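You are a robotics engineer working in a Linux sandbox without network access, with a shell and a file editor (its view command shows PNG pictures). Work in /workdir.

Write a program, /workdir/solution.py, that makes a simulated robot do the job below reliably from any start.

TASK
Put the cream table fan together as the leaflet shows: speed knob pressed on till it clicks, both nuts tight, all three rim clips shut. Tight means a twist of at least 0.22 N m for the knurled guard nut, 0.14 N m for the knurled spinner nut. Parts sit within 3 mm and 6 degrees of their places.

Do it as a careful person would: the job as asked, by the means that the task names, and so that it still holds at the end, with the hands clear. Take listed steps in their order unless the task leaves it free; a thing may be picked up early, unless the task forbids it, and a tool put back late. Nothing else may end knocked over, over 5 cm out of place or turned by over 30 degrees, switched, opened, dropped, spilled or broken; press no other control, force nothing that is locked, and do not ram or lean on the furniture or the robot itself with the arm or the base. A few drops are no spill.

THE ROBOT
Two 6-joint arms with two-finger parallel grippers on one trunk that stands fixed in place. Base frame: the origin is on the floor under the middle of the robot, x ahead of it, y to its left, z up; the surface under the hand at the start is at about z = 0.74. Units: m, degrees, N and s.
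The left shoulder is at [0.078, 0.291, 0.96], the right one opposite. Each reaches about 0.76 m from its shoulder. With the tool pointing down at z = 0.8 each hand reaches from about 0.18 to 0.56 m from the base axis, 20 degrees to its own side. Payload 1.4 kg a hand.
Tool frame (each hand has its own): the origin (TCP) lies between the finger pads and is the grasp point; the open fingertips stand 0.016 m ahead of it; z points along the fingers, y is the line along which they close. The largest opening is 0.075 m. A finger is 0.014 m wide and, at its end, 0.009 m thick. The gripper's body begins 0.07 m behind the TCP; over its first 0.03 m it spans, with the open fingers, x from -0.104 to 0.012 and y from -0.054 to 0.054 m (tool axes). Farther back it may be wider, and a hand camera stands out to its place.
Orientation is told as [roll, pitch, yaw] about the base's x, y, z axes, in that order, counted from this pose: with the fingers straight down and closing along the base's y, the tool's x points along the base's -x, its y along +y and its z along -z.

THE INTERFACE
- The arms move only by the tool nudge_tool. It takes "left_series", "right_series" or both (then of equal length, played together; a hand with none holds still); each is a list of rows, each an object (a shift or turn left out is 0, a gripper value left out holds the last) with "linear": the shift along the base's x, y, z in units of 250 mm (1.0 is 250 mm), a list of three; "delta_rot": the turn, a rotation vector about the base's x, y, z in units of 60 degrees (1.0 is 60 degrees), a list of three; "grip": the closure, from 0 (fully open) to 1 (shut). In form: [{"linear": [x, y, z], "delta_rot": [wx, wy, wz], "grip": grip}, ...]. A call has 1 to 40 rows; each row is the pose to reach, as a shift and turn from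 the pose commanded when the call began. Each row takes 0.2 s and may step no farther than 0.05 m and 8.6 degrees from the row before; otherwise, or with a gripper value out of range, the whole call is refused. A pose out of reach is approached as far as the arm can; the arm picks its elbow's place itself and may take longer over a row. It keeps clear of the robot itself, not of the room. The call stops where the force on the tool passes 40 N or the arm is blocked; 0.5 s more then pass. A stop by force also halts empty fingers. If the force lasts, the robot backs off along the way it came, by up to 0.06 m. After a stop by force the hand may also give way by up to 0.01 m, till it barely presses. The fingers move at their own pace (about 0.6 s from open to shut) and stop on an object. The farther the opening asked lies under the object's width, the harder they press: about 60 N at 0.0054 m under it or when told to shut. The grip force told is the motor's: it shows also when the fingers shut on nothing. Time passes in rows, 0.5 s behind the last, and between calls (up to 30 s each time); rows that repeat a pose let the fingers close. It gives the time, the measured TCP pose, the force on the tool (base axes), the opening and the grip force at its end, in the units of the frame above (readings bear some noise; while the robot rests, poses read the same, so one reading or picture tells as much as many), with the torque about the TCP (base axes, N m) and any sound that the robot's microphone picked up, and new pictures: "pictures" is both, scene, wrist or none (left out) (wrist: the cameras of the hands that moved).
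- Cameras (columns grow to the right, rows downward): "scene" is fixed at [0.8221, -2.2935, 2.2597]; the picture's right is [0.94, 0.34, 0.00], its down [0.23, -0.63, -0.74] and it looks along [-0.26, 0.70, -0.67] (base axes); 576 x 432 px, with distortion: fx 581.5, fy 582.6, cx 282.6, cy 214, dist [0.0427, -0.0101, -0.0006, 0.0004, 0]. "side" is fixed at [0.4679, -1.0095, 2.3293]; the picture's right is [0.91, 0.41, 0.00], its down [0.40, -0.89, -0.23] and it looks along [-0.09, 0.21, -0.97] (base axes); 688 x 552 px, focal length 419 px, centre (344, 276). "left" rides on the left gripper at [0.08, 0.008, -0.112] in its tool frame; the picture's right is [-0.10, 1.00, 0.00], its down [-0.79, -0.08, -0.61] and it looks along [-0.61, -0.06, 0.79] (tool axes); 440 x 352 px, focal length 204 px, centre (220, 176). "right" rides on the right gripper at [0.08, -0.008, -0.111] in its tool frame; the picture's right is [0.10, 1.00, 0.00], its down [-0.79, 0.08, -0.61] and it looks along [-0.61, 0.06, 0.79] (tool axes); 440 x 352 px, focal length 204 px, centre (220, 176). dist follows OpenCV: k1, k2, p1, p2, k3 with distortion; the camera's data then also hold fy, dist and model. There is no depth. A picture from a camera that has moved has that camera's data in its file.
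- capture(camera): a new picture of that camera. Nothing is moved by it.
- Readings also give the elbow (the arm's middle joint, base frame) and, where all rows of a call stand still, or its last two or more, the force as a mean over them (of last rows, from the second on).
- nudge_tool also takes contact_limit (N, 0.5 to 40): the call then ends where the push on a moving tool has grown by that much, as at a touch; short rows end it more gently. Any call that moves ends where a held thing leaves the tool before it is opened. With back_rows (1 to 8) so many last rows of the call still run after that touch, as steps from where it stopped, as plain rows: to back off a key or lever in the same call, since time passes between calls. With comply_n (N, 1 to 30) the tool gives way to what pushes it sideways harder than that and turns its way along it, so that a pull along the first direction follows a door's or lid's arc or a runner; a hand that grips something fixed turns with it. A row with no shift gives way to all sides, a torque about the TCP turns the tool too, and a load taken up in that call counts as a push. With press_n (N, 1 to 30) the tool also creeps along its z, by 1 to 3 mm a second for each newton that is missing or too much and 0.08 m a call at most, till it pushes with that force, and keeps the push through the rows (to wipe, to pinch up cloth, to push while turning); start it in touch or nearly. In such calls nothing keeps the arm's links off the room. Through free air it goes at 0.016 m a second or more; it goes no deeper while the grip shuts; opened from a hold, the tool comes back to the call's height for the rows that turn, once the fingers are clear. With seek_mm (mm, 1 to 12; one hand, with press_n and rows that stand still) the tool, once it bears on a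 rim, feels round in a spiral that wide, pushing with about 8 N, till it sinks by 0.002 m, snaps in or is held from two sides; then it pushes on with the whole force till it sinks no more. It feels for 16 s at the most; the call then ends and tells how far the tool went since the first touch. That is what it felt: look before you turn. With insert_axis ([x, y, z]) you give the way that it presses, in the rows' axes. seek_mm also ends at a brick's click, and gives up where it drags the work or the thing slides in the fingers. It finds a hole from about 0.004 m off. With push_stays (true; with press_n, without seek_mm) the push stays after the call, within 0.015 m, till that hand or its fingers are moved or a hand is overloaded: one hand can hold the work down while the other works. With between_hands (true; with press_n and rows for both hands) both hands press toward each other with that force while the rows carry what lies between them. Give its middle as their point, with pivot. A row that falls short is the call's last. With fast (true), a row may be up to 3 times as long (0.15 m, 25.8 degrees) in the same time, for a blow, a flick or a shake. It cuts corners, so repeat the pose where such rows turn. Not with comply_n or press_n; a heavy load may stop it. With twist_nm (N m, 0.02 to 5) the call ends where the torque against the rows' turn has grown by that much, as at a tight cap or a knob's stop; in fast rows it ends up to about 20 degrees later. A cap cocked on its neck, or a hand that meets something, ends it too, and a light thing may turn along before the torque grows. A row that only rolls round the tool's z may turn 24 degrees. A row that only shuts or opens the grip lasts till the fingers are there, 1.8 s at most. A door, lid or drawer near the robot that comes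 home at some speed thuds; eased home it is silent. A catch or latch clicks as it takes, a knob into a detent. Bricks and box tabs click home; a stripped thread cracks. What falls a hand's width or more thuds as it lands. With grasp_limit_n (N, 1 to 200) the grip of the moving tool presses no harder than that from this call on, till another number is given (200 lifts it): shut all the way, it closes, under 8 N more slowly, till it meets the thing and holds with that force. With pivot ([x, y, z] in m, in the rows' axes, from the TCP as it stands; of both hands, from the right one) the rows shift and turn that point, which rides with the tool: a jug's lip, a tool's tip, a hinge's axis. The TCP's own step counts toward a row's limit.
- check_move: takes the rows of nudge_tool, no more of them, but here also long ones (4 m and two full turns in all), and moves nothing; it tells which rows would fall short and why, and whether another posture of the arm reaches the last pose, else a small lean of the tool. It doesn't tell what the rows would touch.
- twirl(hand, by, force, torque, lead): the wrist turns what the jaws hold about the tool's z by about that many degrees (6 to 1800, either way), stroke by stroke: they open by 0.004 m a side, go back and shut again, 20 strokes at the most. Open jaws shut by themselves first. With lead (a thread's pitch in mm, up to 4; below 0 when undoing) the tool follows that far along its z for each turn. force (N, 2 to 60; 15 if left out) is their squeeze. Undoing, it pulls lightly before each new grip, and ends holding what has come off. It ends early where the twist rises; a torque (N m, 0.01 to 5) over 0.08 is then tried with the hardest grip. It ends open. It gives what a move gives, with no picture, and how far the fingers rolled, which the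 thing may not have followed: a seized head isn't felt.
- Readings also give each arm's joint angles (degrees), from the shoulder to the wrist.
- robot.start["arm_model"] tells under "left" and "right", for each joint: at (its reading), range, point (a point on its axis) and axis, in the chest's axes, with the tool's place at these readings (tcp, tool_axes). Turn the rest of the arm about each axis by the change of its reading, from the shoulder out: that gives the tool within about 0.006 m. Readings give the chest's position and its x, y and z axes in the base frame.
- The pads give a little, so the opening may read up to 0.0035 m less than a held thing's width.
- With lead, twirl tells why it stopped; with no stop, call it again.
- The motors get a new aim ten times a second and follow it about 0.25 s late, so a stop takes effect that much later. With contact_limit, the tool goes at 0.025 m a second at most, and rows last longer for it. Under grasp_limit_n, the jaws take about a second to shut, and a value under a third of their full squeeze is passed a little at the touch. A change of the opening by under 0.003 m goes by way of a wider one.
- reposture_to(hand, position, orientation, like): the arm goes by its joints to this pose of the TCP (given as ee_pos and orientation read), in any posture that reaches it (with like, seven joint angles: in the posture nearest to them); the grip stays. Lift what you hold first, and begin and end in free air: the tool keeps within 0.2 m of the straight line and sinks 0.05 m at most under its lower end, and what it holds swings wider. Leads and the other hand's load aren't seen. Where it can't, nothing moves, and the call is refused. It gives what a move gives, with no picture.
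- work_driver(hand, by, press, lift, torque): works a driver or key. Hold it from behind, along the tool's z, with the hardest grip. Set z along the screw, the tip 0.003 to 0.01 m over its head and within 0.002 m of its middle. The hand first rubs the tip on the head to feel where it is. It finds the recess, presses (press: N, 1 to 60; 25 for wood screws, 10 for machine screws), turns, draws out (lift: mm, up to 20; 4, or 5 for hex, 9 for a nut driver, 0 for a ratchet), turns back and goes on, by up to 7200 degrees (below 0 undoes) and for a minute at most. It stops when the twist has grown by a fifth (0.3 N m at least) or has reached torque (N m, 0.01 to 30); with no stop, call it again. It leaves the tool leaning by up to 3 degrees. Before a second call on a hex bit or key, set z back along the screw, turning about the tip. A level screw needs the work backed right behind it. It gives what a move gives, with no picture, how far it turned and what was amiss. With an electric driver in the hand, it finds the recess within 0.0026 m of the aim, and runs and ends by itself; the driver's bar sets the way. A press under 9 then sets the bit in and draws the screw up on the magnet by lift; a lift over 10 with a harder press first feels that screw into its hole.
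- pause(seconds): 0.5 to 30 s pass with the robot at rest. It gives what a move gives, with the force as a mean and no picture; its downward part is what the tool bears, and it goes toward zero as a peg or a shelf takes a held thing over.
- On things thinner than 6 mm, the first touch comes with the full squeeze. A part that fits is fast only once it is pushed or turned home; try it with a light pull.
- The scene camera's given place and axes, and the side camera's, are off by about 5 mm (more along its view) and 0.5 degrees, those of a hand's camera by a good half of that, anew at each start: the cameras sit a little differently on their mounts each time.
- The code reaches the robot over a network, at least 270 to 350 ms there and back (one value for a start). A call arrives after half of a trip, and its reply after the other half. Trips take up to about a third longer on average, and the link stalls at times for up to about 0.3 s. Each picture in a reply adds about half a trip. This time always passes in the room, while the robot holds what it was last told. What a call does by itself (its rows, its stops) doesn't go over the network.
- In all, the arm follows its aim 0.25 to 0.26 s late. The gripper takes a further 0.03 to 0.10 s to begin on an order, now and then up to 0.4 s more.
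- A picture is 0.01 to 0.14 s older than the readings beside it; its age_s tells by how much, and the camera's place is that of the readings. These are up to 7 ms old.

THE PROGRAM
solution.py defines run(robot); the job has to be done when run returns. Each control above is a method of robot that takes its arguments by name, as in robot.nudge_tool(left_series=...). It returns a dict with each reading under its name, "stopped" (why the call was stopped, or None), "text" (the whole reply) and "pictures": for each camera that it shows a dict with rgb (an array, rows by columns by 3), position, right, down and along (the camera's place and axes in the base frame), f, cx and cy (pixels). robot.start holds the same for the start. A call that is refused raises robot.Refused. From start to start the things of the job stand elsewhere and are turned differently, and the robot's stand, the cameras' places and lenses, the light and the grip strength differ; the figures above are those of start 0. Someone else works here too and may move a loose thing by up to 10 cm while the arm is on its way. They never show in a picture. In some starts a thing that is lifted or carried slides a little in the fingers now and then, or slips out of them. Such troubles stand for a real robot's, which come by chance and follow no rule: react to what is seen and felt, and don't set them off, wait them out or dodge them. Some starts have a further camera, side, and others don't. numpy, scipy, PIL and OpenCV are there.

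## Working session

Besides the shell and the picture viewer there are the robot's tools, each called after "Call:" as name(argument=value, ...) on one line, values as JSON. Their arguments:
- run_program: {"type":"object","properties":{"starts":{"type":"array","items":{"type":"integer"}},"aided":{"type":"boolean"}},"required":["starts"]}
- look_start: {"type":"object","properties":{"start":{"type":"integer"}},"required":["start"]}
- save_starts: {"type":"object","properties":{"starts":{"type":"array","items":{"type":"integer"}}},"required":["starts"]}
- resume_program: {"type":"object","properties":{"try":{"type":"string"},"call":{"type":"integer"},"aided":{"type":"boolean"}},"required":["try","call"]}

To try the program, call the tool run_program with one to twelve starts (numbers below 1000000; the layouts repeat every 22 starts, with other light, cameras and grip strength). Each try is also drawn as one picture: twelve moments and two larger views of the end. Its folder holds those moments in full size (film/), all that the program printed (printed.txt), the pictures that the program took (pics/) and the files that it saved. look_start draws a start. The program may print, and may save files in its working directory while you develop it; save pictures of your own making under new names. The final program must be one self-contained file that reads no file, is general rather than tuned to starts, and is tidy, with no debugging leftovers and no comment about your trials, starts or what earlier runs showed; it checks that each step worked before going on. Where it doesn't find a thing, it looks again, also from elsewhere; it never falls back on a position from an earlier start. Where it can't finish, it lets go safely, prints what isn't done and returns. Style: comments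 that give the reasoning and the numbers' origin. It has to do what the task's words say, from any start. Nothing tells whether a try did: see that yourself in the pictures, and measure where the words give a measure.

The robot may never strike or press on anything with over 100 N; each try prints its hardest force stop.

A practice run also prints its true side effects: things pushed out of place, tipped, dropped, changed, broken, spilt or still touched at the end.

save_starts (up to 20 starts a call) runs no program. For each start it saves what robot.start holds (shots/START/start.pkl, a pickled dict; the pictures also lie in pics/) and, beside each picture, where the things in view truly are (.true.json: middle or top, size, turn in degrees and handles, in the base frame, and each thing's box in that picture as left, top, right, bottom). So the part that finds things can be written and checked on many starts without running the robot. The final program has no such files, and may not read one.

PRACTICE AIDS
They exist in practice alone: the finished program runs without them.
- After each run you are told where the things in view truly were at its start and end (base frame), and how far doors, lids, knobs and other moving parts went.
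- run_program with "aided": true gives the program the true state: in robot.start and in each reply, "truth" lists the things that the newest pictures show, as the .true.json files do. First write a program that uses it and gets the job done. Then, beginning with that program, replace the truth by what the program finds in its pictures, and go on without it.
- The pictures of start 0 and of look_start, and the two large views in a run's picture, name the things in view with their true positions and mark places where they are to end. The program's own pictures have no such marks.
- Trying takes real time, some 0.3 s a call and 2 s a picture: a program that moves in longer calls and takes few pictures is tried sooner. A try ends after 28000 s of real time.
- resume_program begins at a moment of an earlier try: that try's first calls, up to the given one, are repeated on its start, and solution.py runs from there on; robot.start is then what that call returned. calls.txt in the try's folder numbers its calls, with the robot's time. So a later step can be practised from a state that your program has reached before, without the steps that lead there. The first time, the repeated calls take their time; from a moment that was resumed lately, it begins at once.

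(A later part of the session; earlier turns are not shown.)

```bash
cd /workdir && ls -la . src dev runs && wc -l src/*.py dev/*.py
```

```text
.:
total 40
drwxr-xr-x  8 agent agent 4096 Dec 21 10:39 .
drwxr-xr-x 22 root  root  4096 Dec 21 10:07 ..
drwxr-xr-x  3 agent agent 4096 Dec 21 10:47 dev
drwxr-xr-x  2 agent agent 4096 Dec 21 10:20 pics
drwxr-xr-x  7 agent agent 4096 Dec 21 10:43 runs
drwxr-xr-x 42 agent agent 4096 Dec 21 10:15 shots
-rw-r--r--  1 agent agent 3121 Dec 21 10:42 solution.py
drwxr-xr-x  2 agent agent 4096 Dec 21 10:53 src
drwxr-xr-x  3 agent agent 4096 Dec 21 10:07 start0

dev:
total 112
drwxr-xr-x 3 agent agent  4096 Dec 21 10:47 .
drwxr-xr-x 8 agent agent  4096 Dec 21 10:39 ..
drwxr-xr-x 2 agent agent  4096 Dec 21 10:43 __pycache__
-rw-r--r-- 1 agent agent 12945 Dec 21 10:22 calposes.pkl
-rw-r--r-- 1 agent agent 38170 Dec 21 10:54 core.py
-rw-r--r-- 1 agent agent   583 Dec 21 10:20 crop.py
-rw-r--r-- 1 agent agent  2622 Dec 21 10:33 fitkin.py
-rw-r--r-- 1 agent agent  1044 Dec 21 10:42 harness.py
-rw-r--r-- 1 agent agent  1684 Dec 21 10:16 kin.py
-rw-r--r-- 1 agent agent  2477 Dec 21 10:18 lib.py
-rw-r--r-- 1 agent agent   179 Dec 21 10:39 mk.py
-rw-r--r-- 1 agent agent   631 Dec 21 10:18 mont.py
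-rw-r--r-- 1 agent agent  2649 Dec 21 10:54 rect.py
-rw-r--r-- 1 agent agent  4676 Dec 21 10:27 sfm.py
-rw-r--r-- 1 agent agent  1411 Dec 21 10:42 survey.py

runs:
total 28
drwxr-xr-x 7 agent agent 4096 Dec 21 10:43 .
drwxr-xr-x 8 agent agent 4096 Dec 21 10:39 ..
drwxr-xr-x 4 agent agent 4096 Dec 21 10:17 003_start0
drwxr-xr-x 4 agent agent 4096 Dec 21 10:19 004_start0
drwxr-xr-x 4 agent agent 4096 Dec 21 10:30 005_start1
drwxr-xr-x 4 agent agent 4096 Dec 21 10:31 005_start2
drwxr-xr-x 4 agent agent 4096 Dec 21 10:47 006_start1

src:
total 56
drwxr-xr-x 2 agent agent  4096 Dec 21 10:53 .
drwxr-xr-x 8 agent agent  4096 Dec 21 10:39 ..
-rw-r--r-- 1 agent agent 11771 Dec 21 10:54 a_base.py
-rw-r--r-- 1 agent agent  9492 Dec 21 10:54 b_calib.py
-rw-r--r-- 1 agent agent  6811 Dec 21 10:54 c_move.py
-rw-r--r-- 1 agent agent  8791 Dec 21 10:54 d_fit.py
-rw-r--r-- 1 agent agent  1305 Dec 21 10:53 e_shapes.py
  275 src/a_base.py
  193 src/b_calib.py
  150 src/c_move.py
  172 src/d_fit.py
   16 src/e_shapes.py
  806 dev/core.py
   10 dev/crop.py
   44 dev/fitkin.py
   21 dev/harness.py
   34 dev/kin.py
   39 dev/lib.py
    3 dev/mk.py
   13 dev/mont.py
   43 dev/rect.py
   76 dev/sfm.py
   30 dev/survey.py
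 1925 total
```

```bash
cd /workdir && cat src/a_base.py src/b_calib.py
```

```text
import cv2
import numpy as np
import scipy.sparse as sparse
from scipy.spatial.transform import Rotation

HANDS = ("left", "right")
UP = np.array([0.0, 0.0, 1.0])
TABLE = 0.74                        # height of the bench, from the task
DOWN = np.diag([-1.0, 1.0, -1.0])   # tool axes at orientation [0, 0, 0]
OPEN = 0.075                        # widest opening of the fingers
REAL_JOINTS = [0, 1, 3, 4, 5, 6]    # the readings list a third joint that does not move


class Trouble(Exception):
    """A step that cannot be done."""


# ---------------------------------------------------------------- geometry

def norm(v):
    return np.linalg.norm(v, axis=-1)


def unit(v):
    return np.asarray(v) / np.maximum(norm(v), 1e-12)[..., None]


def turn(rotvec):
    """Rotation matrices of rotation vectors (radians)."""
    rotvec = np.asarray(rotvec, float)
    return Rotation.from_rotvec(rotvec.reshape(-1, 3)).as_matrix().reshape(rotvec.shape + (3,))


def rotvec(R):
    return Rotation.from_matrix(np.reshape(R, (-1, 3, 3))).as_rotvec().reshape(np.shape(R)[:-1])


def about(axis, degrees):
    return turn(np.radians(degrees)[..., None] * np.asarray(axis, float))


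def spin(degrees):
    return about(UP, np.asarray(degrees, float))


def inverse(R):
    return np.swapaxes(R, -1, -2)


def apply(R, v):
    return np.einsum("...ij,...j->...i", R, v)


def wrap(degrees, period=360.0):
    return (degrees + period / 2) % period - period / 2


def bearing(v):
    v = np.asarray(v)
    return np.degrees(np.arctan2(v[..., 1], v[..., 0]))


def heading(degrees):
    a = np.radians(degrees)
    return np.stack([np.cos(a), np.sin(a), np.zeros_like(a)], -1)


def angle_about(axis, u, v):
    """Signed angle (radians) that takes u to v round the axis."""
    return np.arctan2(np.cross(u, v) @ axis, (u * v).sum(-1) - (u @ axis) * (v @ axis))


def tool(azimuth, lean, roll=0.0):
    """Tool axes: fingers leaning from straight down towards an azimuth, then rolled."""
    return spin(azimuth) @ about([0, -1, 0], np.asarray(lean, float)) @ DOWN @ spin(roll)


# ---------------------------------------------------------------- arms

class Chain:
    """Geometry of a six-joint arm, given at the joint angles `home`."""

    def __init__(self, home, limits, points, axes, tcp, frame):
        self.home, self.limits, self.points, self.axes, self.tcp, self.frame = home, limits, points, axes, tcp, frame

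    def moved(self, shift, R):
        return Chain(self.home, self.limits, self.points @ R.T + shift, self.axes @ R.T,
                     R @ self.tcp + shift, R @ self.frame)

    def forward(self, q):
        """TCP, tool axes, and each joint's point and axis, for any stack of joint angles."""
        R, t = np.broadcast_to(np.eye(3), q.shape[:-1] + (3, 3)), np.zeros(q.shape[:-1] + (3,))
        points, axes = [], []
        for i in range(6):
            points.append(R @ self.points[i] + t)
            axes.append(R @ self.axes[i])
            R = R @ turn((q[..., i] - self.home[i])[..., None] * self.axes[i])
            t = points[-1] - R @ self.points[i]
        return R @ self.tcp + t, R @ self.frame, np.stack(points, -2), np.stack(axes, -2)

    def solve(self, p, R):
        """Joint angles (elbow up) for any stack of poses; NaN where out of reach.

        Joints 2 to 4 are parallel and joints 5 and 6 meet in a point that lies in the
        arm's plane, so the angles follow one after the other."""
        P, A = self.points, self.axes
        normal, z0 = A[1], self.frame[:, 2]
        wrist0 = P[5] + A[5] * ((P[4] - P[5]) @ A[5])
        wrist = p + R @ (self.frame.T @ (wrist0 - self.tcp))
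        d1 = angle_about(A[0], np.cross(normal, UP), wrist - P[0])
        undo = turn(-d1[..., None] * A[0])
        wrist, R = apply(undo, wrist - P[0]) + P[0], undo @ R
        side = np.sign(np.cross(normal, z0) @ A[4])
        pitch = angle_about(normal, A[4], side * np.cross(normal, R[..., 2]))
        pitched = turn(pitch[..., None] * normal)
        R = inverse(pitched) @ R
        d5 = angle_about(A[4], z0, R[..., 2])
        d6 = angle_about(A[5], self.frame[:, 0], apply(turn(-d5[..., None] * A[4]), R[..., 0]))
        span = wrist + pitched @ (P[3] - wrist0) - P[1]
        upper, fore = P[2] - P[1], P[3] - P[2]
        bend = (norm(span) ** 2 - upper @ upper - fore @ fore) / (2 * norm(upper) * norm(fore))
        d3 = np.arccos(np.clip(bend, -1, 1)) - angle_about(normal, upper, fore)
        d2 = angle_about(normal, upper + turn(d3[..., None] * normal) @ fore, span)
        q = self.home + np.stack([d1, d2, d3, pitch - d2 - d3, d5, d6], -1)
        middle = self.limits.mean(1)
        q = middle + wrap(q - middle, 2 * np.pi)
        return np.where((np.abs(bend) < 1)[..., None], q, np.nan)


class Arm:
    """One arm: its readings, and the errors that separate them from the truth."""

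    # Rough masses (kg) of the links behind joints 2 to 6; they only shape the sag,
    # whose size is calibrated.
    MASSES = (1.3, 0.9, 0.4, 0.4, 0.7)
    # The errors: 6 joint zeros (rad); the camera's shift (m) and turn (rad) on its mount; the sag
    # of joints 2 to 4 (rad per N m); the shoulder's shift and turn on the trunk.
    EXPECTED = np.r_[np.zeros(12), np.radians([0.05, 0.13, 0.33]), np.zeros(6)]
    SPREAD = np.r_[np.radians([2, 0.5, 0.5, 2, 2, 2]), [0.004] * 3, np.radians([0.25] * 3),
                   np.radians([0.015, 0.05, 0.08]), [0.0015] * 3, np.radians([0.3] * 3)]
    # Play in the gears (rad): the upright first joint trails its motor, the wrist
    # joints hang to the side that gravity pulls them to.
    TRAIL = np.radians(0.11)
    HANG = np.radians([0, 0, 0, 0.2, 0.25, 0])

    def __init__(self, start, name):
        model = start["arm_model"][name]
        self.name = name
        self.side = 1 if name == "left" else -1
        self.told = Chain(np.radians(model["at"])[REAL_JOINTS], np.radians(model["range"])[REAL_JOINTS],
                          np.array(model["point"])[REAL_JOINTS], unit(np.array(model["axis"])[REAL_JOINTS]),
                          np.array(model["tcp"]), turn(rotvec(np.array(model["tool_axes"]).T))
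                          ).moved(np.array(start["chest position"]), np.array(start["chest axes"]).T)
        self.levelled = self.told       # the same arm, once the trunk's own lean is known
        self.q = self.told.home.copy()  # joint readings
        self.trailing = 0.0             # side of the first joint's play, -1 to 1
        self.set_errors(self.EXPECTED)

    def set_errors(self, errors):
        self.errors = errors.copy()
        self.shoulder = self.levelled.points[0]
        R = turn(errors[18:21])
        chain = self.levelled.moved(errors[15:18] + self.shoulder - R @ self.shoulder, R)
        self.forward, self.solve = chain.forward, chain.solve

    def margin(self, q):
        """Degrees by which true joint angles keep from the nearest limit (-99 where out of reach)."""
        q = q - self.errors[:6]
        room = np.degrees(np.minimum(q - self.told.limits[:, 0], self.told.limits[:, 1] - q))
        return np.nan_to_num(room.min(-1), nan=-99.0)

    def weight(self, q):
        """Torque of gravity about each joint."""
        _, R, P, A = self.told.forward(q)
        middles = ((P[..., 1, :] + P[..., 2, :]) / 2, (P[..., 2, :] + P[..., 3, :]) / 2,
                   P[..., 3, :], P[..., 4, :], P[..., 5, :] + 0.03 * R[..., 2])
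        torque = np.zeros(q.shape)
        for link, (middle, mass) in enumerate(zip(middles, self.MASSES), 1):
            moment = np.cross(middle[..., None, :] - P, -9.8 * mass * UP)
            torque[..., :link + 1] += (moment * A).sum(-1)[..., :link + 1]
        return torque

    def bias(self, q, trailing):
        """What the true joint angles have beyond the readings q."""
        torque = self.weight(q)
        bias = self.errors[:6] + self.HANG * np.tanh(torque / 0.1)
        bias[..., 0] -= self.TRAIL * trailing
        bias[..., 1:4] += self.errors[12:15] * torque[..., 1:4]
        return bias

    def correct(self, q, trailing, p, R):
        """True pose of something on the hand that is read at p, R."""
        p0, R0 = self.told.forward(q)[:2]
        p1, R1 = self.forward(q + self.bias(q, trailing))[:2]
        return p1 + R1 @ R0.T @ (p - p0), R1 @ R0.T @ R

    def note(self, reply):
        """Take over the readings of a reply."""
        axes = Rotation.from_euler("xyz", reply[self.name + "_orientation"], degrees=True).as_matrix() @ DOWN
        self.read = np.array(reply[self.name + "_ee_pos"]), axes
        q = np.radians(reply[self.name + "_joint angles"])[REAL_JOINTS]
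        finer = self.told.solve(*self.read)     # the pose is told more finely than the angles
        if np.abs(finer - q).max() < 0.02:
            q = finer
        self.trailing = float(np.clip(self.trailing + (q[0] - self.q[0]) / self.TRAIL, -1, 1))
        self.q = q
        self.width = reply[self.name + "_grip_width"]
        self.force = np.array(reply[self.name + "_wrist_force"])
        self.torque = np.array(reply[self.name + "_torque"])

    def pose(self):
        """True pose of the tool."""
        return self.correct(self.q, self.trailing, *self.read)

    def joints(self):
        """True joint angles."""
        return self.q + self.bias(self.q, self.trailing)

    def reading_for(self, q):
        """The poses that are read when the true joint angles are q."""
        near = q - self.bias(q - self.errors[:6], self.trailing)
        return self.told.forward(q - self.bias(near, self.trailing))[:2]


# ---------------------------------------------------------------- cameras

class View:
    """A picture of a hand's camera, with the camera's true place."""

    def __init__(self, arm, picture, other):
        self.arm, self.q, self.trailing = arm, arm.q.copy(), arm.trailing
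        self.width, self.read_tool = arm.width, arm.read
        self.others = hand_solids(other.pose(), other.width)
        self.rgb = np.asarray(picture["rgb"])[..., :3]
        self.f = picture["f"]
        # The data count from a pixel's corner, the arrays from its middle.
        self.centre = np.array([picture["cx"], picture["cy"]]) - 0.5
        axes = np.array([picture["right"], picture["down"], picture["along"]]).T
        self.read = np.array(picture["position"], float), turn(rotvec(axes))
        self.p, self.R = self.modelled()
        self._levels = self._covered = None

    def modelled(self):
        """The camera's place as the arm's readings and errors give it."""
        p, R = self.arm.correct(self.q, self.trailing, *self.read)
        hand = R @ self.read[1].T @ self.read_tool[1]
        return p + hand @ self.arm.errors[6:9], turn(hand @ self.arm.errors[9:12]) @ R

    def tool(self):
        """The tool's pose that goes with the camera's place."""
        p, R = self.arm.correct(self.q, self.trailing, *self.read_tool)
        eye, axes = self.modelled()
        return self.p + self.R @ axes.T @ (p - eye), self.R @ axes.T @ R

    def levels(self):
        if self._levels is None:
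            self._levels = cv2.GaussianBlur(self.rgb.astype(np.float32), (0, 0), 0.5)
        return self._levels

    def covered(self):
        if self._covered is None:
            self._covered = gripper_mask(self, 2)
        return self._covered

    def project(self, points):
        local = (points - self.p) @ self.R
        return self.f * local[..., :2] / np.maximum(local[..., 2:], 1e-3) + self.centre

    def rays(self, pixels):
        flat = (np.asarray(pixels, float) - self.centre) / self.f
        return unit(np.concatenate([flat, np.ones_like(flat[..., :1])], -1) @ self.R.T)

    def on_plane(self, pixels, z):
        rays = self.rays(pixels)
        return self.p + rays * ((z - self.p[2]) / rays[..., 2:])


# ---------------------------------------------------------------- calibration
# The readings lie degrees off the truth, mostly by constant errors of the joints' zeros.
# These are found by asking that every spot of the room that several pictures show be one
# point in space (a bundle adjustment).

def find_spots(view):
    """Store the picture's SIFT spots, leaving out the gripper, which rides with the camera."""
    mask = (~gripper_mask(view, 8)).astype(np.uint8)
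    grey = cv2.cvtColor(view.rgb, cv2.COLOR_RGB2GRAY)
    spots, looks = cv2.SIFT_create(1500, contrastThreshold=0.012).detectAndCompute(grey, mask)
    if looks is None:
        spots, looks = [], np.ones((0, 128), np.float32)
    # OpenCV's doubled first octave shifts the spots by a quarter pixel.
    view.spots = (np.array([s.pt for s in spots]).reshape(-1, 2) - 0.25 - view.centre) / view.f
    view.looks = np.sqrt(looks / looks.sum(1, keepdims=True))


def match_spots(a, b, slack):
    """Index pairs of spots that look alike and whose rays meet within the slack (rad)."""
    if min(len(a.spots), len(b.spots)) < 10 or a.R[:, 2] @ b.R[:, 2] < 0.3:
        return []
    likeness = a.looks @ b.looks.T
    first, best = np.arange(len(likeness)), likeness.argmax(1)
    two = np.sqrt(np.maximum(2 + 2 * np.partition(-likeness, 1, axis=1)[:, :2], 0))
    good = (two[:, 0] < 0.8 * two[:, 1]) & (likeness.argmax(0)[best] == first)
    i, j = first[good], best[good]
    ray_a, ray_b = (v.rays(v.spots[k] * v.f + v.centre) for v, k in ((a, i), (b, j)))
    line = unit(b.p - a.p)
    off = np.abs((np.cross(line, ray_a) * ray_b).sum(1))
    good = off < slack * np.maximum(norm(np.cross(line, ray_a)), norm(np.cross(line, ray_b)))
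    i, j = i[good], j[good]
    if slack > 0.05:    # too loose to sort out false pairs: these must agree among themselves
        if len(i) < 14:
            return []
        agree = cv2.findEssentialMat(a.spots[i], b.spots[j], np.eye(3), cv2.RANSAC, 0.99, 0.8 / a.f)[1]
        if agree is None or agree.sum() < 14:
            return []
        i, j = i[agree[:, 0] > 0], j[agree[:, 0] > 0]
    return list(zip(i, j))


def link_spots(views, slack):
    """Points in space, and for each sighting its view, its point and its place in the picture."""
    parent = {}

    def root(key):
        while parent.setdefault(key, key) != key:
            key = parent[key]
        return key

    for a in range(len(views)):
        for b in range(a):
            for i, j in match_spots(views[a], views[b], slack):
                parent[root((a, i))] = root((b, j))
    tracks = {}
    for key in list(parent):
        tracks.setdefault(root(key), []).append(key)
    points, sightings = [], []
    for track in tracks.values():
        if len({v for v, _ in track}) < len(track):
            continue
        eyes = np.array([views[v].p for v, _ in track])
        rays = unit(np.array([views[v].R @ np.r_[views[v].spots[i], 1] for v, i in track]))
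        across = np.eye(3) - rays[:, :, None] * rays[:, None, :]
        point = np.linalg.solve(across.sum(0) + 1e-9 * np.eye(3), apply(across, eyes).sum(0))
        depth = ((point - eyes) * rays).sum(1)
        if depth.min() > 0.12 and depth.max() < 5 and (norm(apply(across, point - eyes)) / depth).max() < slack:
            sightings += [(v, len(points), *views[v].spots[i]) for v, i in track]
            points.append(point)
    return np.array(points), np.array(sightings)


def adjust(arms, views, points, sightings, tolerances):
    """Gauss-Newton on the arms' errors, the cameras' places and the points.

    The tolerance (pixels) beyond which a sighting loses its weight shrinks round by round."""
    seen_in, seen = sightings[:, 0].astype(int), sightings[:, 1].astype(int)
    count, f = len(views), views[0].f
    first_point, first_error = 6 * count, 6 * count + 3 * len(points)
    kinds = len(Arm.SPREAD)
    size = first_error + kinds * len(arms)
    # What the model cannot explain of a camera's place: about 0.7 mm and 0.12 degrees.
    trust = 1 / np.r_[[0.0007] * 3, np.radians([0.12] * 3)]

    def misfit(view):
        p, R = view.modelled()
        return trust * np.r_[view.p - p, rotvec(view.R @ R.T)]

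    for tolerance in tolerances:
        axes = np.array([v.R for v in views])[seen_in]
        offset = points[seen] - np.array([v.p for v in views])[seen_in]
        local = apply(inverse(axes), offset)
        depth = np.maximum(local[:, 2:], 0.02)
        residual = f * (local[:, :2] / depth - sightings[:, 2:])
        weight = 1 / (0.4 * np.sqrt(1 + (norm(residual) / tolerance) ** 2))    # spots are good to 0.4 px
        slope = np.concatenate([np.broadcast_to(np.eye(2), (len(local), 2, 2)),
                                -(local[:, :2] / depth)[..., None]], 2)
        by_point = (f * weight / depth[:, 0])[:, None, None] * slope @ inverse(axes)
        values = np.concatenate([-by_point, np.cross(by_point, offset[:, None]), by_point], 2)
        columns = np.c_[6 * seen_in[:, None] + np.arange(6), first_point + 3 * seen[:, None] + np.arange(3)]
        blocks = [sparse.csr_matrix((values.ravel(), np.repeat(columns, 2, 0).ravel(),
                                     9 * np.arange(2 * len(local) + 1)), (2 * len(local), size))]
        residuals = [(residual * weight[:, None]).ravel()]
        for k, view in enumerate(views):
            base = first_error + kinds * arms.index(view.arm)
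            block = sparse.lil_matrix((6, size))
            block[:, 6 * k:6 * k + 6] = np.diag(trust)
            block[:, base:base + kinds] = -trust[:, None] * camera_slopes(view)
            blocks.append(block)
            residuals.append(misfit(view))
        for k, arm in enumerate(arms):
            blocks.append(sparse.diags(1 / arm.SPREAD, first_error + kinds * k, (kinds, size)))
            residuals.append((arm.errors - arm.EXPECTED) / arm.SPREAD)
        J = sparse.vstack(blocks).tocsr()
        step = -solve_with_points(J.T @ J + 10 * sparse.identity(size), J.T @ np.concatenate(residuals),
                                  first_point, first_error)
        for view, change in zip(views, step[:first_point].reshape(-1, 6)):
            view.p, view.R = view.p + change[:3], turn(change[3:]) @ view.R
        points += step[first_point:first_error].reshape(-1, 3)
        for arm, change in zip(arms, step[first_error:].reshape(-1, kinds)):
            arm.set_errors(arm.errors + change)
    return norm(residual)


def solve_with_points(H, g, first, end):
    """Solve H x = g, where the unknowns from first to end are points that only tie to the others."""
    H = H.tocsr()
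    rest = np.r_[:first, end:H.shape[0]]
    own = H[first:end, first:end].tobsr((3, 3))
    own.data = np.linalg.inv(own.data)
    tie = H[rest][:, first:end]
    passed = tie @ own
    x = np.zeros(len(g))
    x[rest] = np.linalg.solve((H[rest][:, rest] - passed @ tie.T).toarray(), g[rest] - passed @ g[first:end])
    x[first:end] = own @ (g[first:end] - tie.T @ x[rest])
    return x


def camera_slopes(view):
    """How each of the arm's errors shifts and turns the camera."""
    _, hand, points, axes = view.arm.forward(view.q + view.arm.errors[:6])
    slopes = np.zeros((6, len(Arm.SPREAD)))
    slopes[:, :6] = np.c_[np.cross(axes, view.p - points), axes].T
    slopes[:3, 6:9] = slopes[3:, 9:12] = hand
    slopes[:, 12:15] = slopes[:, 1:4] * view.arm.weight(view.q)[1:4]
    slopes[:, 15:] = np.eye(6)
    slopes[:3, 18:] = np.cross(np.eye(3), view.p - view.arm.shoulder).T
    return slopes


def calibrate(arms, views, rough):
    """Fit the arms' errors to the views; returns the points of the room that were found."""
    for view in views:
        if not hasattr(view, "spots"):
            find_spots(view)
    # At first the cameras may be 6 degrees off each; after that a pair of rays must nearly meet.
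    rounds = [(0.2, np.geomspace(15, 0.8, 10))] * rough + [(0.012, np.geomspace(1.5, 0.5, 5))]
    for slack, tolerances in rounds:
        points, sightings = link_spots(views, slack)
        if len(points) < 100:
            raise Trouble("the pictures have too little in common to calibrate the arms")
        misses = adjust(arms, views, points, sightings, tolerances)
    return points[np.bincount(sightings[misses < 0.8, 1].astype(int), minlength=len(points)) >= 3]


def fit_plane(points, tolerances, stiffness=0.0):
    """Slopes and height at x = y = 0 of the near-level plane that most of the points lie in."""
    A = np.c_[points[:, :2], np.ones(len(points))]
    plane = np.array([0, 0, np.median(points[:, 2])])
    for tolerance in tolerances:
        weight = 1 / (1 + ((A @ plane - points[:, 2]) / tolerance) ** 2) ** 2
        plane = np.linalg.solve(A.T @ (A * weight[:, None]) + np.diag([stiffness, stiffness, 0]),
                                A.T @ (weight * points[:, 2]))
    return plane


def level(arms, views, plane, height):
    """Turn the robot and its views so that a plane becomes level, at a given height; returns the move.

    The trunk itself leans by a degree or so, which no reading and no joint's zero tells."""
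    R = turn(np.cross(unit(np.r_[-plane[:2], 1]), UP))
    chest = np.array([0, 0, 0.96])
    shift = chest - R @ chest
    if height is not None:
        shift[2] = height - (R @ [0, 0, plane[2]])[2]
    for arm in arms:
        arm.levelled = arm.levelled.moved(shift, R)
        arm.set_errors(arm.errors)
    for view in views:
        view.p, view.R = R @ view.p + shift, R @ view.R
    return shift, R
```

```bash
cd /workdir && cat src/c_move.py src/d_fit.py src/e_shapes.py
```

```text
# ---------------------------------------------------------------- clearance

# Cross-sections of a finger: tool z, least and greatest x, thickness (from the task's
# figures and from the outline that one hand's camera sees of the other).
FINGER = np.array([[0.016, -0.008, 0.007, 0.006], [0.008, -0.015, 0.008, 0.009], [0.0, -0.021, 0.008, 0.010],
                   [-0.012, -0.031, 0.009, 0.014], [-0.025, -0.043, 0.009, 0.020], [-0.04, -0.058, 0.010, 0.030],
                   [-0.053, -0.092, 0.011, 0.038], [-0.066, -0.095, 0.012, 0.038]])
FINGER_POINTS = np.array([[x, y, z] for z, x0, x1, thick in FINGER for y in (0.0, thick)
                          for x in np.linspace(x0, x1, 2 + int((x1 - x0) / 0.014))])
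# Balls (x, y, z, radius) round the gripper's body, its motor, the camera and the camera's stalk.
HAND_BALLS = np.array([[x, y, -0.078, 0.017] for x in (-0.088, -0.06, -0.032, -0.004) for y in (-0.039, -0.013, 0.013, 0.039)]
                      + [[-0.044, 0, z, 0.031] for z in (-0.105, -0.135, -0.165)]
                      + [[0.088, y, -0.12, 0.016] for y in (-0.007, 0.007)]
                      + [[x, 0, -0.121, 0.012] for x in (0.02, 0.04, 0.06)])
FINGER_COUNT = 2 * len(FINGER_POINTS)


def arm_balls(arm, q, width):
    """Centres and radii of balls that cover the fingers (first), the hand and the arm."""
    p, R, P, _ = arm.forward(q)
    finger = FINGER_POINTS + [0, width / 2, 0]
    local = np.r_[finger, finger * [1, -1, 1], HAND_BALLS[:, :3]]
    along = np.linspace(0, 1, 6)[:, None]
    centres = np.concatenate([p[..., None, :] + local @ inverse(R), P[..., 4:5, :],
                              P[..., 3:4, :] * (1 - along) + P[..., 2:3, :] * along], -2)
    return centres, np.r_[np.zeros(FINGER_COUNT), HAND_BALLS[:, 3], 0.04, [0.045] * 6]


def cylinder(centre, radius, low, high):
    """Distance function of an upright cylinder."""
    centre = np.array(centre[:2])

    def distance(points):
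        out = norm(points[..., :2] - centre) - radius
        up = np.maximum(points[..., 2] - high, low - points[..., 2])
        return np.hypot(np.maximum(out, 0), np.maximum(up, 0)) + np.minimum(np.maximum(out, up), 0)
    return distance


def box(centre, half, R=np.eye(3)):
    """Distance function of a box."""
    def distance(points):
        out = np.abs((points - centre) @ R) - half
        return norm(np.maximum(out, 0)) + np.minimum(out.max(-1), 0)
    return distance


def bench(points):
    return points[..., 2] - TABLE


def clearance(obstacles, centres, radii):
    gap = np.full(centres.shape[:-2], 1.0)
    for distance in obstacles:
        gap = np.minimum(gap, (distance(centres) - radii).min(-1))
    return gap


def blend(start, end, shares):
    """Poses on the straight way between two poses."""
    (p0, R0), (p1, R1) = start, end
    shares = np.asarray(shares, float)[:, None]
    return p0 + shares * (p1 - p0), turn(shares * rotvec(R1 @ R0.T)) @ R0


# ---------------------------------------------------------------- motion

class Body:
    """The robot's controls, in true poses."""

    def __init__(self, robot):
        self.robot = robot
        self.arms = [Arm(robot.start, name) for name in HANDS]
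        self.left, self.right = self.arms
        self.take(robot.start)

    def other(self, arm):
        return self.left if arm is self.right else self.right

    def take(self, reply):
        for arm in self.arms:
            arm.note(reply)
        self.reply = reply
        return reply

    def call(self, control, **options):
        return self.take(getattr(self.robot, control)(**options))

    def look(self, arm):
        return View(arm, self.robot.capture(camera=arm.name)["pictures"][arm.name], self.other(arm))

    def rows(self, arm, p, R, grip=None):
        """Rows that take the read pose to the read poses p, R."""
        rows = [{"linear": (shift / 0.25).tolist(), "delta_rot": (np.degrees(swing) / 60).tolist()}
                for shift, swing in zip(p - arm.read[0], rotvec(R @ arm.read[1].T))]
        if grip is not None:
            for row in rows:
                row["grip"] = grip
        return rows

    def play(self, arm, rows, **options):
        return self.call("nudge_tool", **{arm.name + "_series": rows}, **options)

    def follow(self, arm, path, step=0.035, swing=7.5, width=None, **options):
        """Follow a dense path of true joint angles, easing in and out; returns the last reply."""
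        p, R = arm.reading_for(path)
        p, R = np.r_[[arm.read[0]], p], np.r_[[arm.read[1]], R]
        cost = np.maximum(norm(np.diff(p, axis=0)) / step, np.degrees(norm(rotvec(R[1:] @ inverse(R[:-1])))) / swing)
        cost = np.r_[0, np.cumsum(cost + 1e-9)]
        count = int(np.ceil(cost[-1])) + 1
        pace = np.r_[0.5, np.ones(count - 2), 0.5] if count > 2 else np.ones(1)
        places = np.interp(np.cumsum(pace) / pace.sum() * cost[-1], cost, np.arange(len(cost)))
        poses = [blend((p[k], R[k]), (p[k + 1], R[k + 1]), [place - k])
                 for place, k in zip(places, np.minimum(places.astype(int), len(p) - 2))]
        p, R = np.concatenate([a for a, _ in poses]), np.concatenate([b for _, b in poses])
        grip = None if width is None else float(np.clip(1 - width / OPEN, 0, 1))
        for first in range(0, len(p), 39):
            if first:   # go on from the last row, wherever the soft arm has come to rest
                arm.read = p[first - 1], R[first - 1]
            rows = self.rows(arm, p[first:first + 39], R[first:first + 39], grip)
            reply = self.play(arm, rows + rows[-1:], **options)
            if reply["stopped"]:
                break
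        return reply

    def line(self, arm, p, R=None, **options):
        """Go straight to a true pose."""
        start = arm.pose()
        path = arm.solve(*blend(start, (np.asarray(p, float), start[1] if R is None else R), np.linspace(0, 1, 21)[1:]))
        if np.isnan(path).any():
            raise Trouble(f"the {arm.name} hand cannot reach {np.round(p, 3)}")
        return self.follow(arm, path, **options)

    def settle(self, arm, p, R=None, within=0.0006, tries=6):
        """Work off what the soft joints leave undone of a small move."""
        R = arm.pose()[1] if R is None else R
        for _ in range(tries):
            now = arm.pose()
            miss, askew = p - now[0], rotvec(R @ now[1].T)
            if norm(miss) < within and np.degrees(norm(askew)) < 1000 * within:
                break
            self.line(arm, p, R, step=0.01, swing=4)
        return norm(p - arm.pose()[0])

    def grip(self, arm, width, force=200.0):
        """Open the fingers to a width, or shut them (width 0) with a force."""
        row = {"grip": float(np.clip(1 - width / OPEN, 0, 1))}
        return self.play(arm, [row] * 3, grasp_limit_n=force)


# ---------------------------------------------------------------- fitting shapes to pictures

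def circle(radius, z, centre=(0.0, 0.0), count=36):
    return heading(np.arange(count) * 360 / count) * radius + [*centre, z]


def lathe(*profile, centre=(0.0, 0.0)):
    return np.concatenate([circle(radius, z, centre) for radius, z in profile])


def block(x, y, z):
    return np.array([[a, b, c] for a in x for b in y for c in z])


def hull_of(pixels):
    """Indices of the convex outline, in the order in which (dy, -dx) points outward."""
    return cv2.convexHull(pixels.astype(np.float32), clockwise=False, returnPoints=False)[:, 0]


def inside(outline, pixels, grow):
    """Which pixels lie in a convex outline that is grown by so many pixels."""
    sides = unit(np.roll(outline, -1, 0) - outline)
    normals = np.c_[sides[:, 1], -sides[:, 0]]
    return (pixels @ normals.T - (outline * normals).sum(1)).max(1) < grow


def hand_solids(tool_pose, width):
    """Convex pieces of a hand: each finger in two parts, the body and the motor."""
    finger = FINGER_POINTS + [0, width / 2, 0]
    parts = [piece * [1, side, 1] for side in (1, -1)
             for piece in (finger[finger[:, 2] > -0.045], finger[finger[:, 2] < -0.035])]
    parts += [block((-0.104, 0.012), (-0.054, 0.054), (-0.056, -0.09)),
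              lathe((0.03, -0.09), (0.03, -0.2), centre=(-0.044, 0))]
    return [tool_pose[0] + part @ tool_pose[1].T for part in parts]


def gripper_mask(view, grow):
    """Pixels that the camera's own gripper covers."""
    mask = np.zeros(view.rgb.shape[:2], np.uint8)
    for solid in hand_solids(view.tool(), view.width):
        cv2.fillConvexPoly(mask, cv2.convexHull(view.project(solid).round().astype(np.int32)), 1)
    return cv2.dilate(mask, np.ones((2 * grow + 1,) * 2, np.uint8)) > 0


class Shape:
    """What a thing shows to a camera, in its own frame (z up from its foot).

    solids: convex clouds of points; the outline of their union counts.
    marks:  convex clouds that stand out from the solids by their colour.
    rings:  flat closed curves, each with what to expect of the brightness: +1 brighter inside,
            -1 darker inside, 0 either, WIRE a thin bright line."""

    def __init__(self, solids=(), marks=(), rings=()):
        self.solids, self.marks, self.rings = list(solids), list(marks), list(rings)

    def contour(self, view, pose, covers):
        """Visible contour points (own frame), their outward normals in the picture, and their kinds."""
        place = lambda points: pose[0] + points @ pose[1].T

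        def outline(points):
            pixels = view.project(points)
            return pixels[hull_of(pixels)], norm(points.mean(0) - view.p)

        in_front = lambda points: ((points - view.p) @ view.R[:, 2]).min() > 0.03
        blinds = [outline(c) for c in covers if in_front(c)]
        own = [outline(place(s)) for s in self.solids]
        found = [np.zeros((0, 6))]
        items = [(s, 0) for s in self.solids + self.marks] + self.rings
        for k, (points, kind) in enumerate(items):
            if not in_front(place(points)):
                continue
            pixels = view.project(place(points))
            order = hull_of(pixels)
            order = np.r_[order, order[0]]
            length = np.r_[0, np.cumsum(norm(np.diff(pixels[order], axis=0)))]
            at = np.arange(0.5, length[-1], max(1.5, length[-1] / 150))
            walk = lambda values, s: np.stack([np.interp(s % length[-1], length, c) for c in values[order].T], 1)
            local = walk(points, at)
            world = place(local)
            where, tangent = view.project(world), unit(walk(pixels, at + 1) - walk(pixels, at - 1))
            keep = ((where > 4) & (where < np.array(view.rgb.shape[1::-1]) - 5)).all(1)
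            keep[keep] = ~view.covered()[where[keep, 1].astype(int), where[keep, 0].astype(int)]
            for shade, depth in blinds:
                keep &= ~(inside(shade, where, 2) & (norm(world - view.p) > depth - 0.01))
            for j, (shade, depth) in enumerate(own):
                if k < len(own) and j != k:
                    keep &= ~inside(shade, where, 1)
                elif len(own) <= k < len(own) + len(self.marks):
                    keep &= ~(inside(shade, where, 1) & (norm(place(points).mean(0) - view.p) > depth + 0.004))
            found.append(np.c_[local, tangent[:, 1], -tangent[:, 0], np.full(len(at), kind)][keep])
        found = np.concatenate(found)
        return found[:, :3], found[:, 3:5], found[:, 5]


WIRE = 2


def find_edges(view, pixels, normals, kinds, reach):
    """How far along each normal the best edge lies (pixels), and how strong it is."""
    steps = np.arange(-reach - 2, reach + 2.01, 0.5)
    spots = pixels[:, None] + steps[:, None] * normals[:, None]
    along = normals[:, None, ::-1] * [1, -1]
    profile = sum(cv2.remap(view.levels(), (spots + s * along).astype(np.float32), None, cv2.INTER_CUBIC,
                            borderMode=cv2.BORDER_REPLICATE) for s in (-0.7, 0, 0.7)) / 3
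    slope = profile[:, 4:-2] - profile[:, 2:-4]
    light = profile.mean(2)
    ridge = light[:, 3:-3] - (light[:, :-6] + light[:, 6:]) / 2
    kinds = kinds[:, None]
    # A change of hue counts double: cream and the bench may be equally bright.
    mean = slope.mean(2)
    strength = np.sqrt(mean ** 2 + 4 * slope.var(2))
    strength = np.where(kinds == 0, strength, np.where(kinds == WIRE, ridge, strength * (kinds * mean < 0)))
    steps = steps[3:-3]
    peak = (strength[:, 1:-1] >= strength[:, :-2]) & (strength[:, 1:-1] > strength[:, 2:])
    worth = peak * np.sqrt(np.maximum(strength[:, 1:-1], 0)) * np.exp(-0.5 * (steps[1:-1] / reach) ** 2)
    row, best = np.arange(len(pixels)), worth.argmax(1) + 1
    a, b, c = (strength[row, best + d] for d in (-1, 0, 1))
    offset = steps[best] + 0.5 * np.clip((a - c) / np.minimum(2 * (a - 2 * b + c), -1e-6), -0.5, 0.5)
    return offset, b * (worth.max(1) > 0)


class Fit:
    """A pose found by fit(), with the share of the visible contour that the pictures bear out."""

    def __init__(self, pose, support, count, spread):
        self.pose, self.support, self.count, self.spread = pose, support, count, spread
        self.p, self.R = pose
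        self.yaw = float(bearing(self.R[:, 0]))
        self.tilt = float(np.degrees(np.arccos(np.clip(self.R[2, 2], -1, 1))))


EDGE = 6.0      # grey levels per pixel from which a change is an edge, not grain


def fit(shape, views, guess, doubt, reaches=(4, 3, 2, 1.5, 1.5), covers=()):
    """Move a shape from a guessed pose till its contours lie on the edges in the views.

    doubt: how far the guess may be off along x, y, z (m) and about them (degrees)."""
    p, R = guess
    prior = 1 / np.maximum(np.r_[doubt[:3], np.radians(doubt[3:])], 1e-7) ** 2
    for reach in reaches:
        slopes, offsets, strengths, owners = [], [], [], []
        for k, view in enumerate(views):
            local, normals, kinds = shape.contour(view, (p, R), list(covers) + view.others)
            if len(local) < 6:
                continue
            lever = local @ R.T
            offset, strength = find_edges(view, view.project(p + lever), normals, kinds, reach)
            seen = (p + lever - view.p) @ view.R
            by_shift = np.c_[normals, -(normals * seen[:, :2]).sum(1) / seen[:, 2]] * (view.f / seen[:, 2:]) @ view.R.T
            slopes.append(np.c_[by_shift, np.cross(lever, by_shift), kinds != WIRE])
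            offsets.append(offset)
            strengths.append(strength)
            owners.append(np.full(len(local), k))
        if not slopes:
            return Fit(guess, 0.0, 0, np.full(6, 1.0))
        slopes, offsets, strengths, owners = map(np.concatenate, (slopes, offsets, strengths, owners))
        # Glare swells or shrinks a whole outline a little; each view gets a term for that.
        J = np.c_[slopes[:, :6], slopes[:, 6:] * (owners[:, None] == np.arange(len(views)))]
        pull = np.r_[prior, np.full(len(views), 1 / 0.25 ** 2)]
        away = np.r_[p - guess[0], rotvec(R @ guess[1].T), np.zeros(len(views))]
        step = np.zeros(J.shape[1])
        for tolerance in np.geomspace(reach, reach / 4, 4):
            # Neighbouring contour points err together, so each counts as good to a pixel only.
            weight = np.clip(strengths / (2 * EDGE), 0, 1) ** 2 / (1 + ((offsets - J @ step) / tolerance) ** 2) ** 2
            normal = J.T @ (J * weight[:, None]) + np.diag(pull)
            step = np.linalg.solve(normal, J.T @ (weight * offsets) - pull * away)
        p, R = p + step[:3], turn(step[3:6]) @ R
    good = (np.abs(offsets - J @ step) < 0.8) & (strengths > EDGE)
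    return Fit((p, R), float(good.mean()), int(good.sum()), np.sqrt(np.diag(np.linalg.inv(normal))[:6]))


# ---------------------------------------------------------------- the fan and its parts
# All sizes in m, measured in close pictures of the hands' cameras.

KNOB = Shape([lathe((0.0132, 0), (0.0132, 0.0165), (0.012, 0.018))], rings=[(circle(0.012, 0.018), 0)])
GUARD_NUT = Shape([lathe((0.0222, 0), (0.0222, 0.015))], rings=[(circle(0.0156, 0.015), 0)])
SPINNER = Shape([lathe((0.0152, 0), (0.0152, 0.014), (0.0118, 0.019))], rings=[(circle(0.0118, 0.019), 1)])
PROPELLER = Shape(rings=[(circle(0.016, 0.026), 0), (circle(0.0045, 0.026), -1)])
REAR_GUARD = Shape([lathe((0.09, 0.031), (0.09, 0.033))],
                   rings=[(circle(0.034, 0.002), 1), (circle(0.015, 0.001), -1), (circle(0.003, 0.001, (0.0255, 0)), -1),
                          (circle(0.003, 0.001, (-0.0255, 0)), -1), (circle(0.055, 0.005, count=72), WIRE), (circle(0.072, 0.013, count=72), WIRE)])
FRONT_GUARD = Shape(marks=[lathe((0.0245, 0.043), (0.0245, 0.055)), lathe((0.0935, 0.0), (0.0935, 0.007))],
                    rings=[(circle(0.058, 0.036, count=72), WIRE), (circle(0.075, 0.025, count=72), WIRE)])
FAN = Shape([lathe((0.042, 0.085), (0.042, 0.135), (0.037, 0.14)), np.r_[lathe((0.06, 0), (0.06, 0.015)), lathe((0.029, 0), (0.029, 0.015), centre=(0, -0.09))],
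             lathe((0.004, 0.16), (0.004, 0.197))])
```

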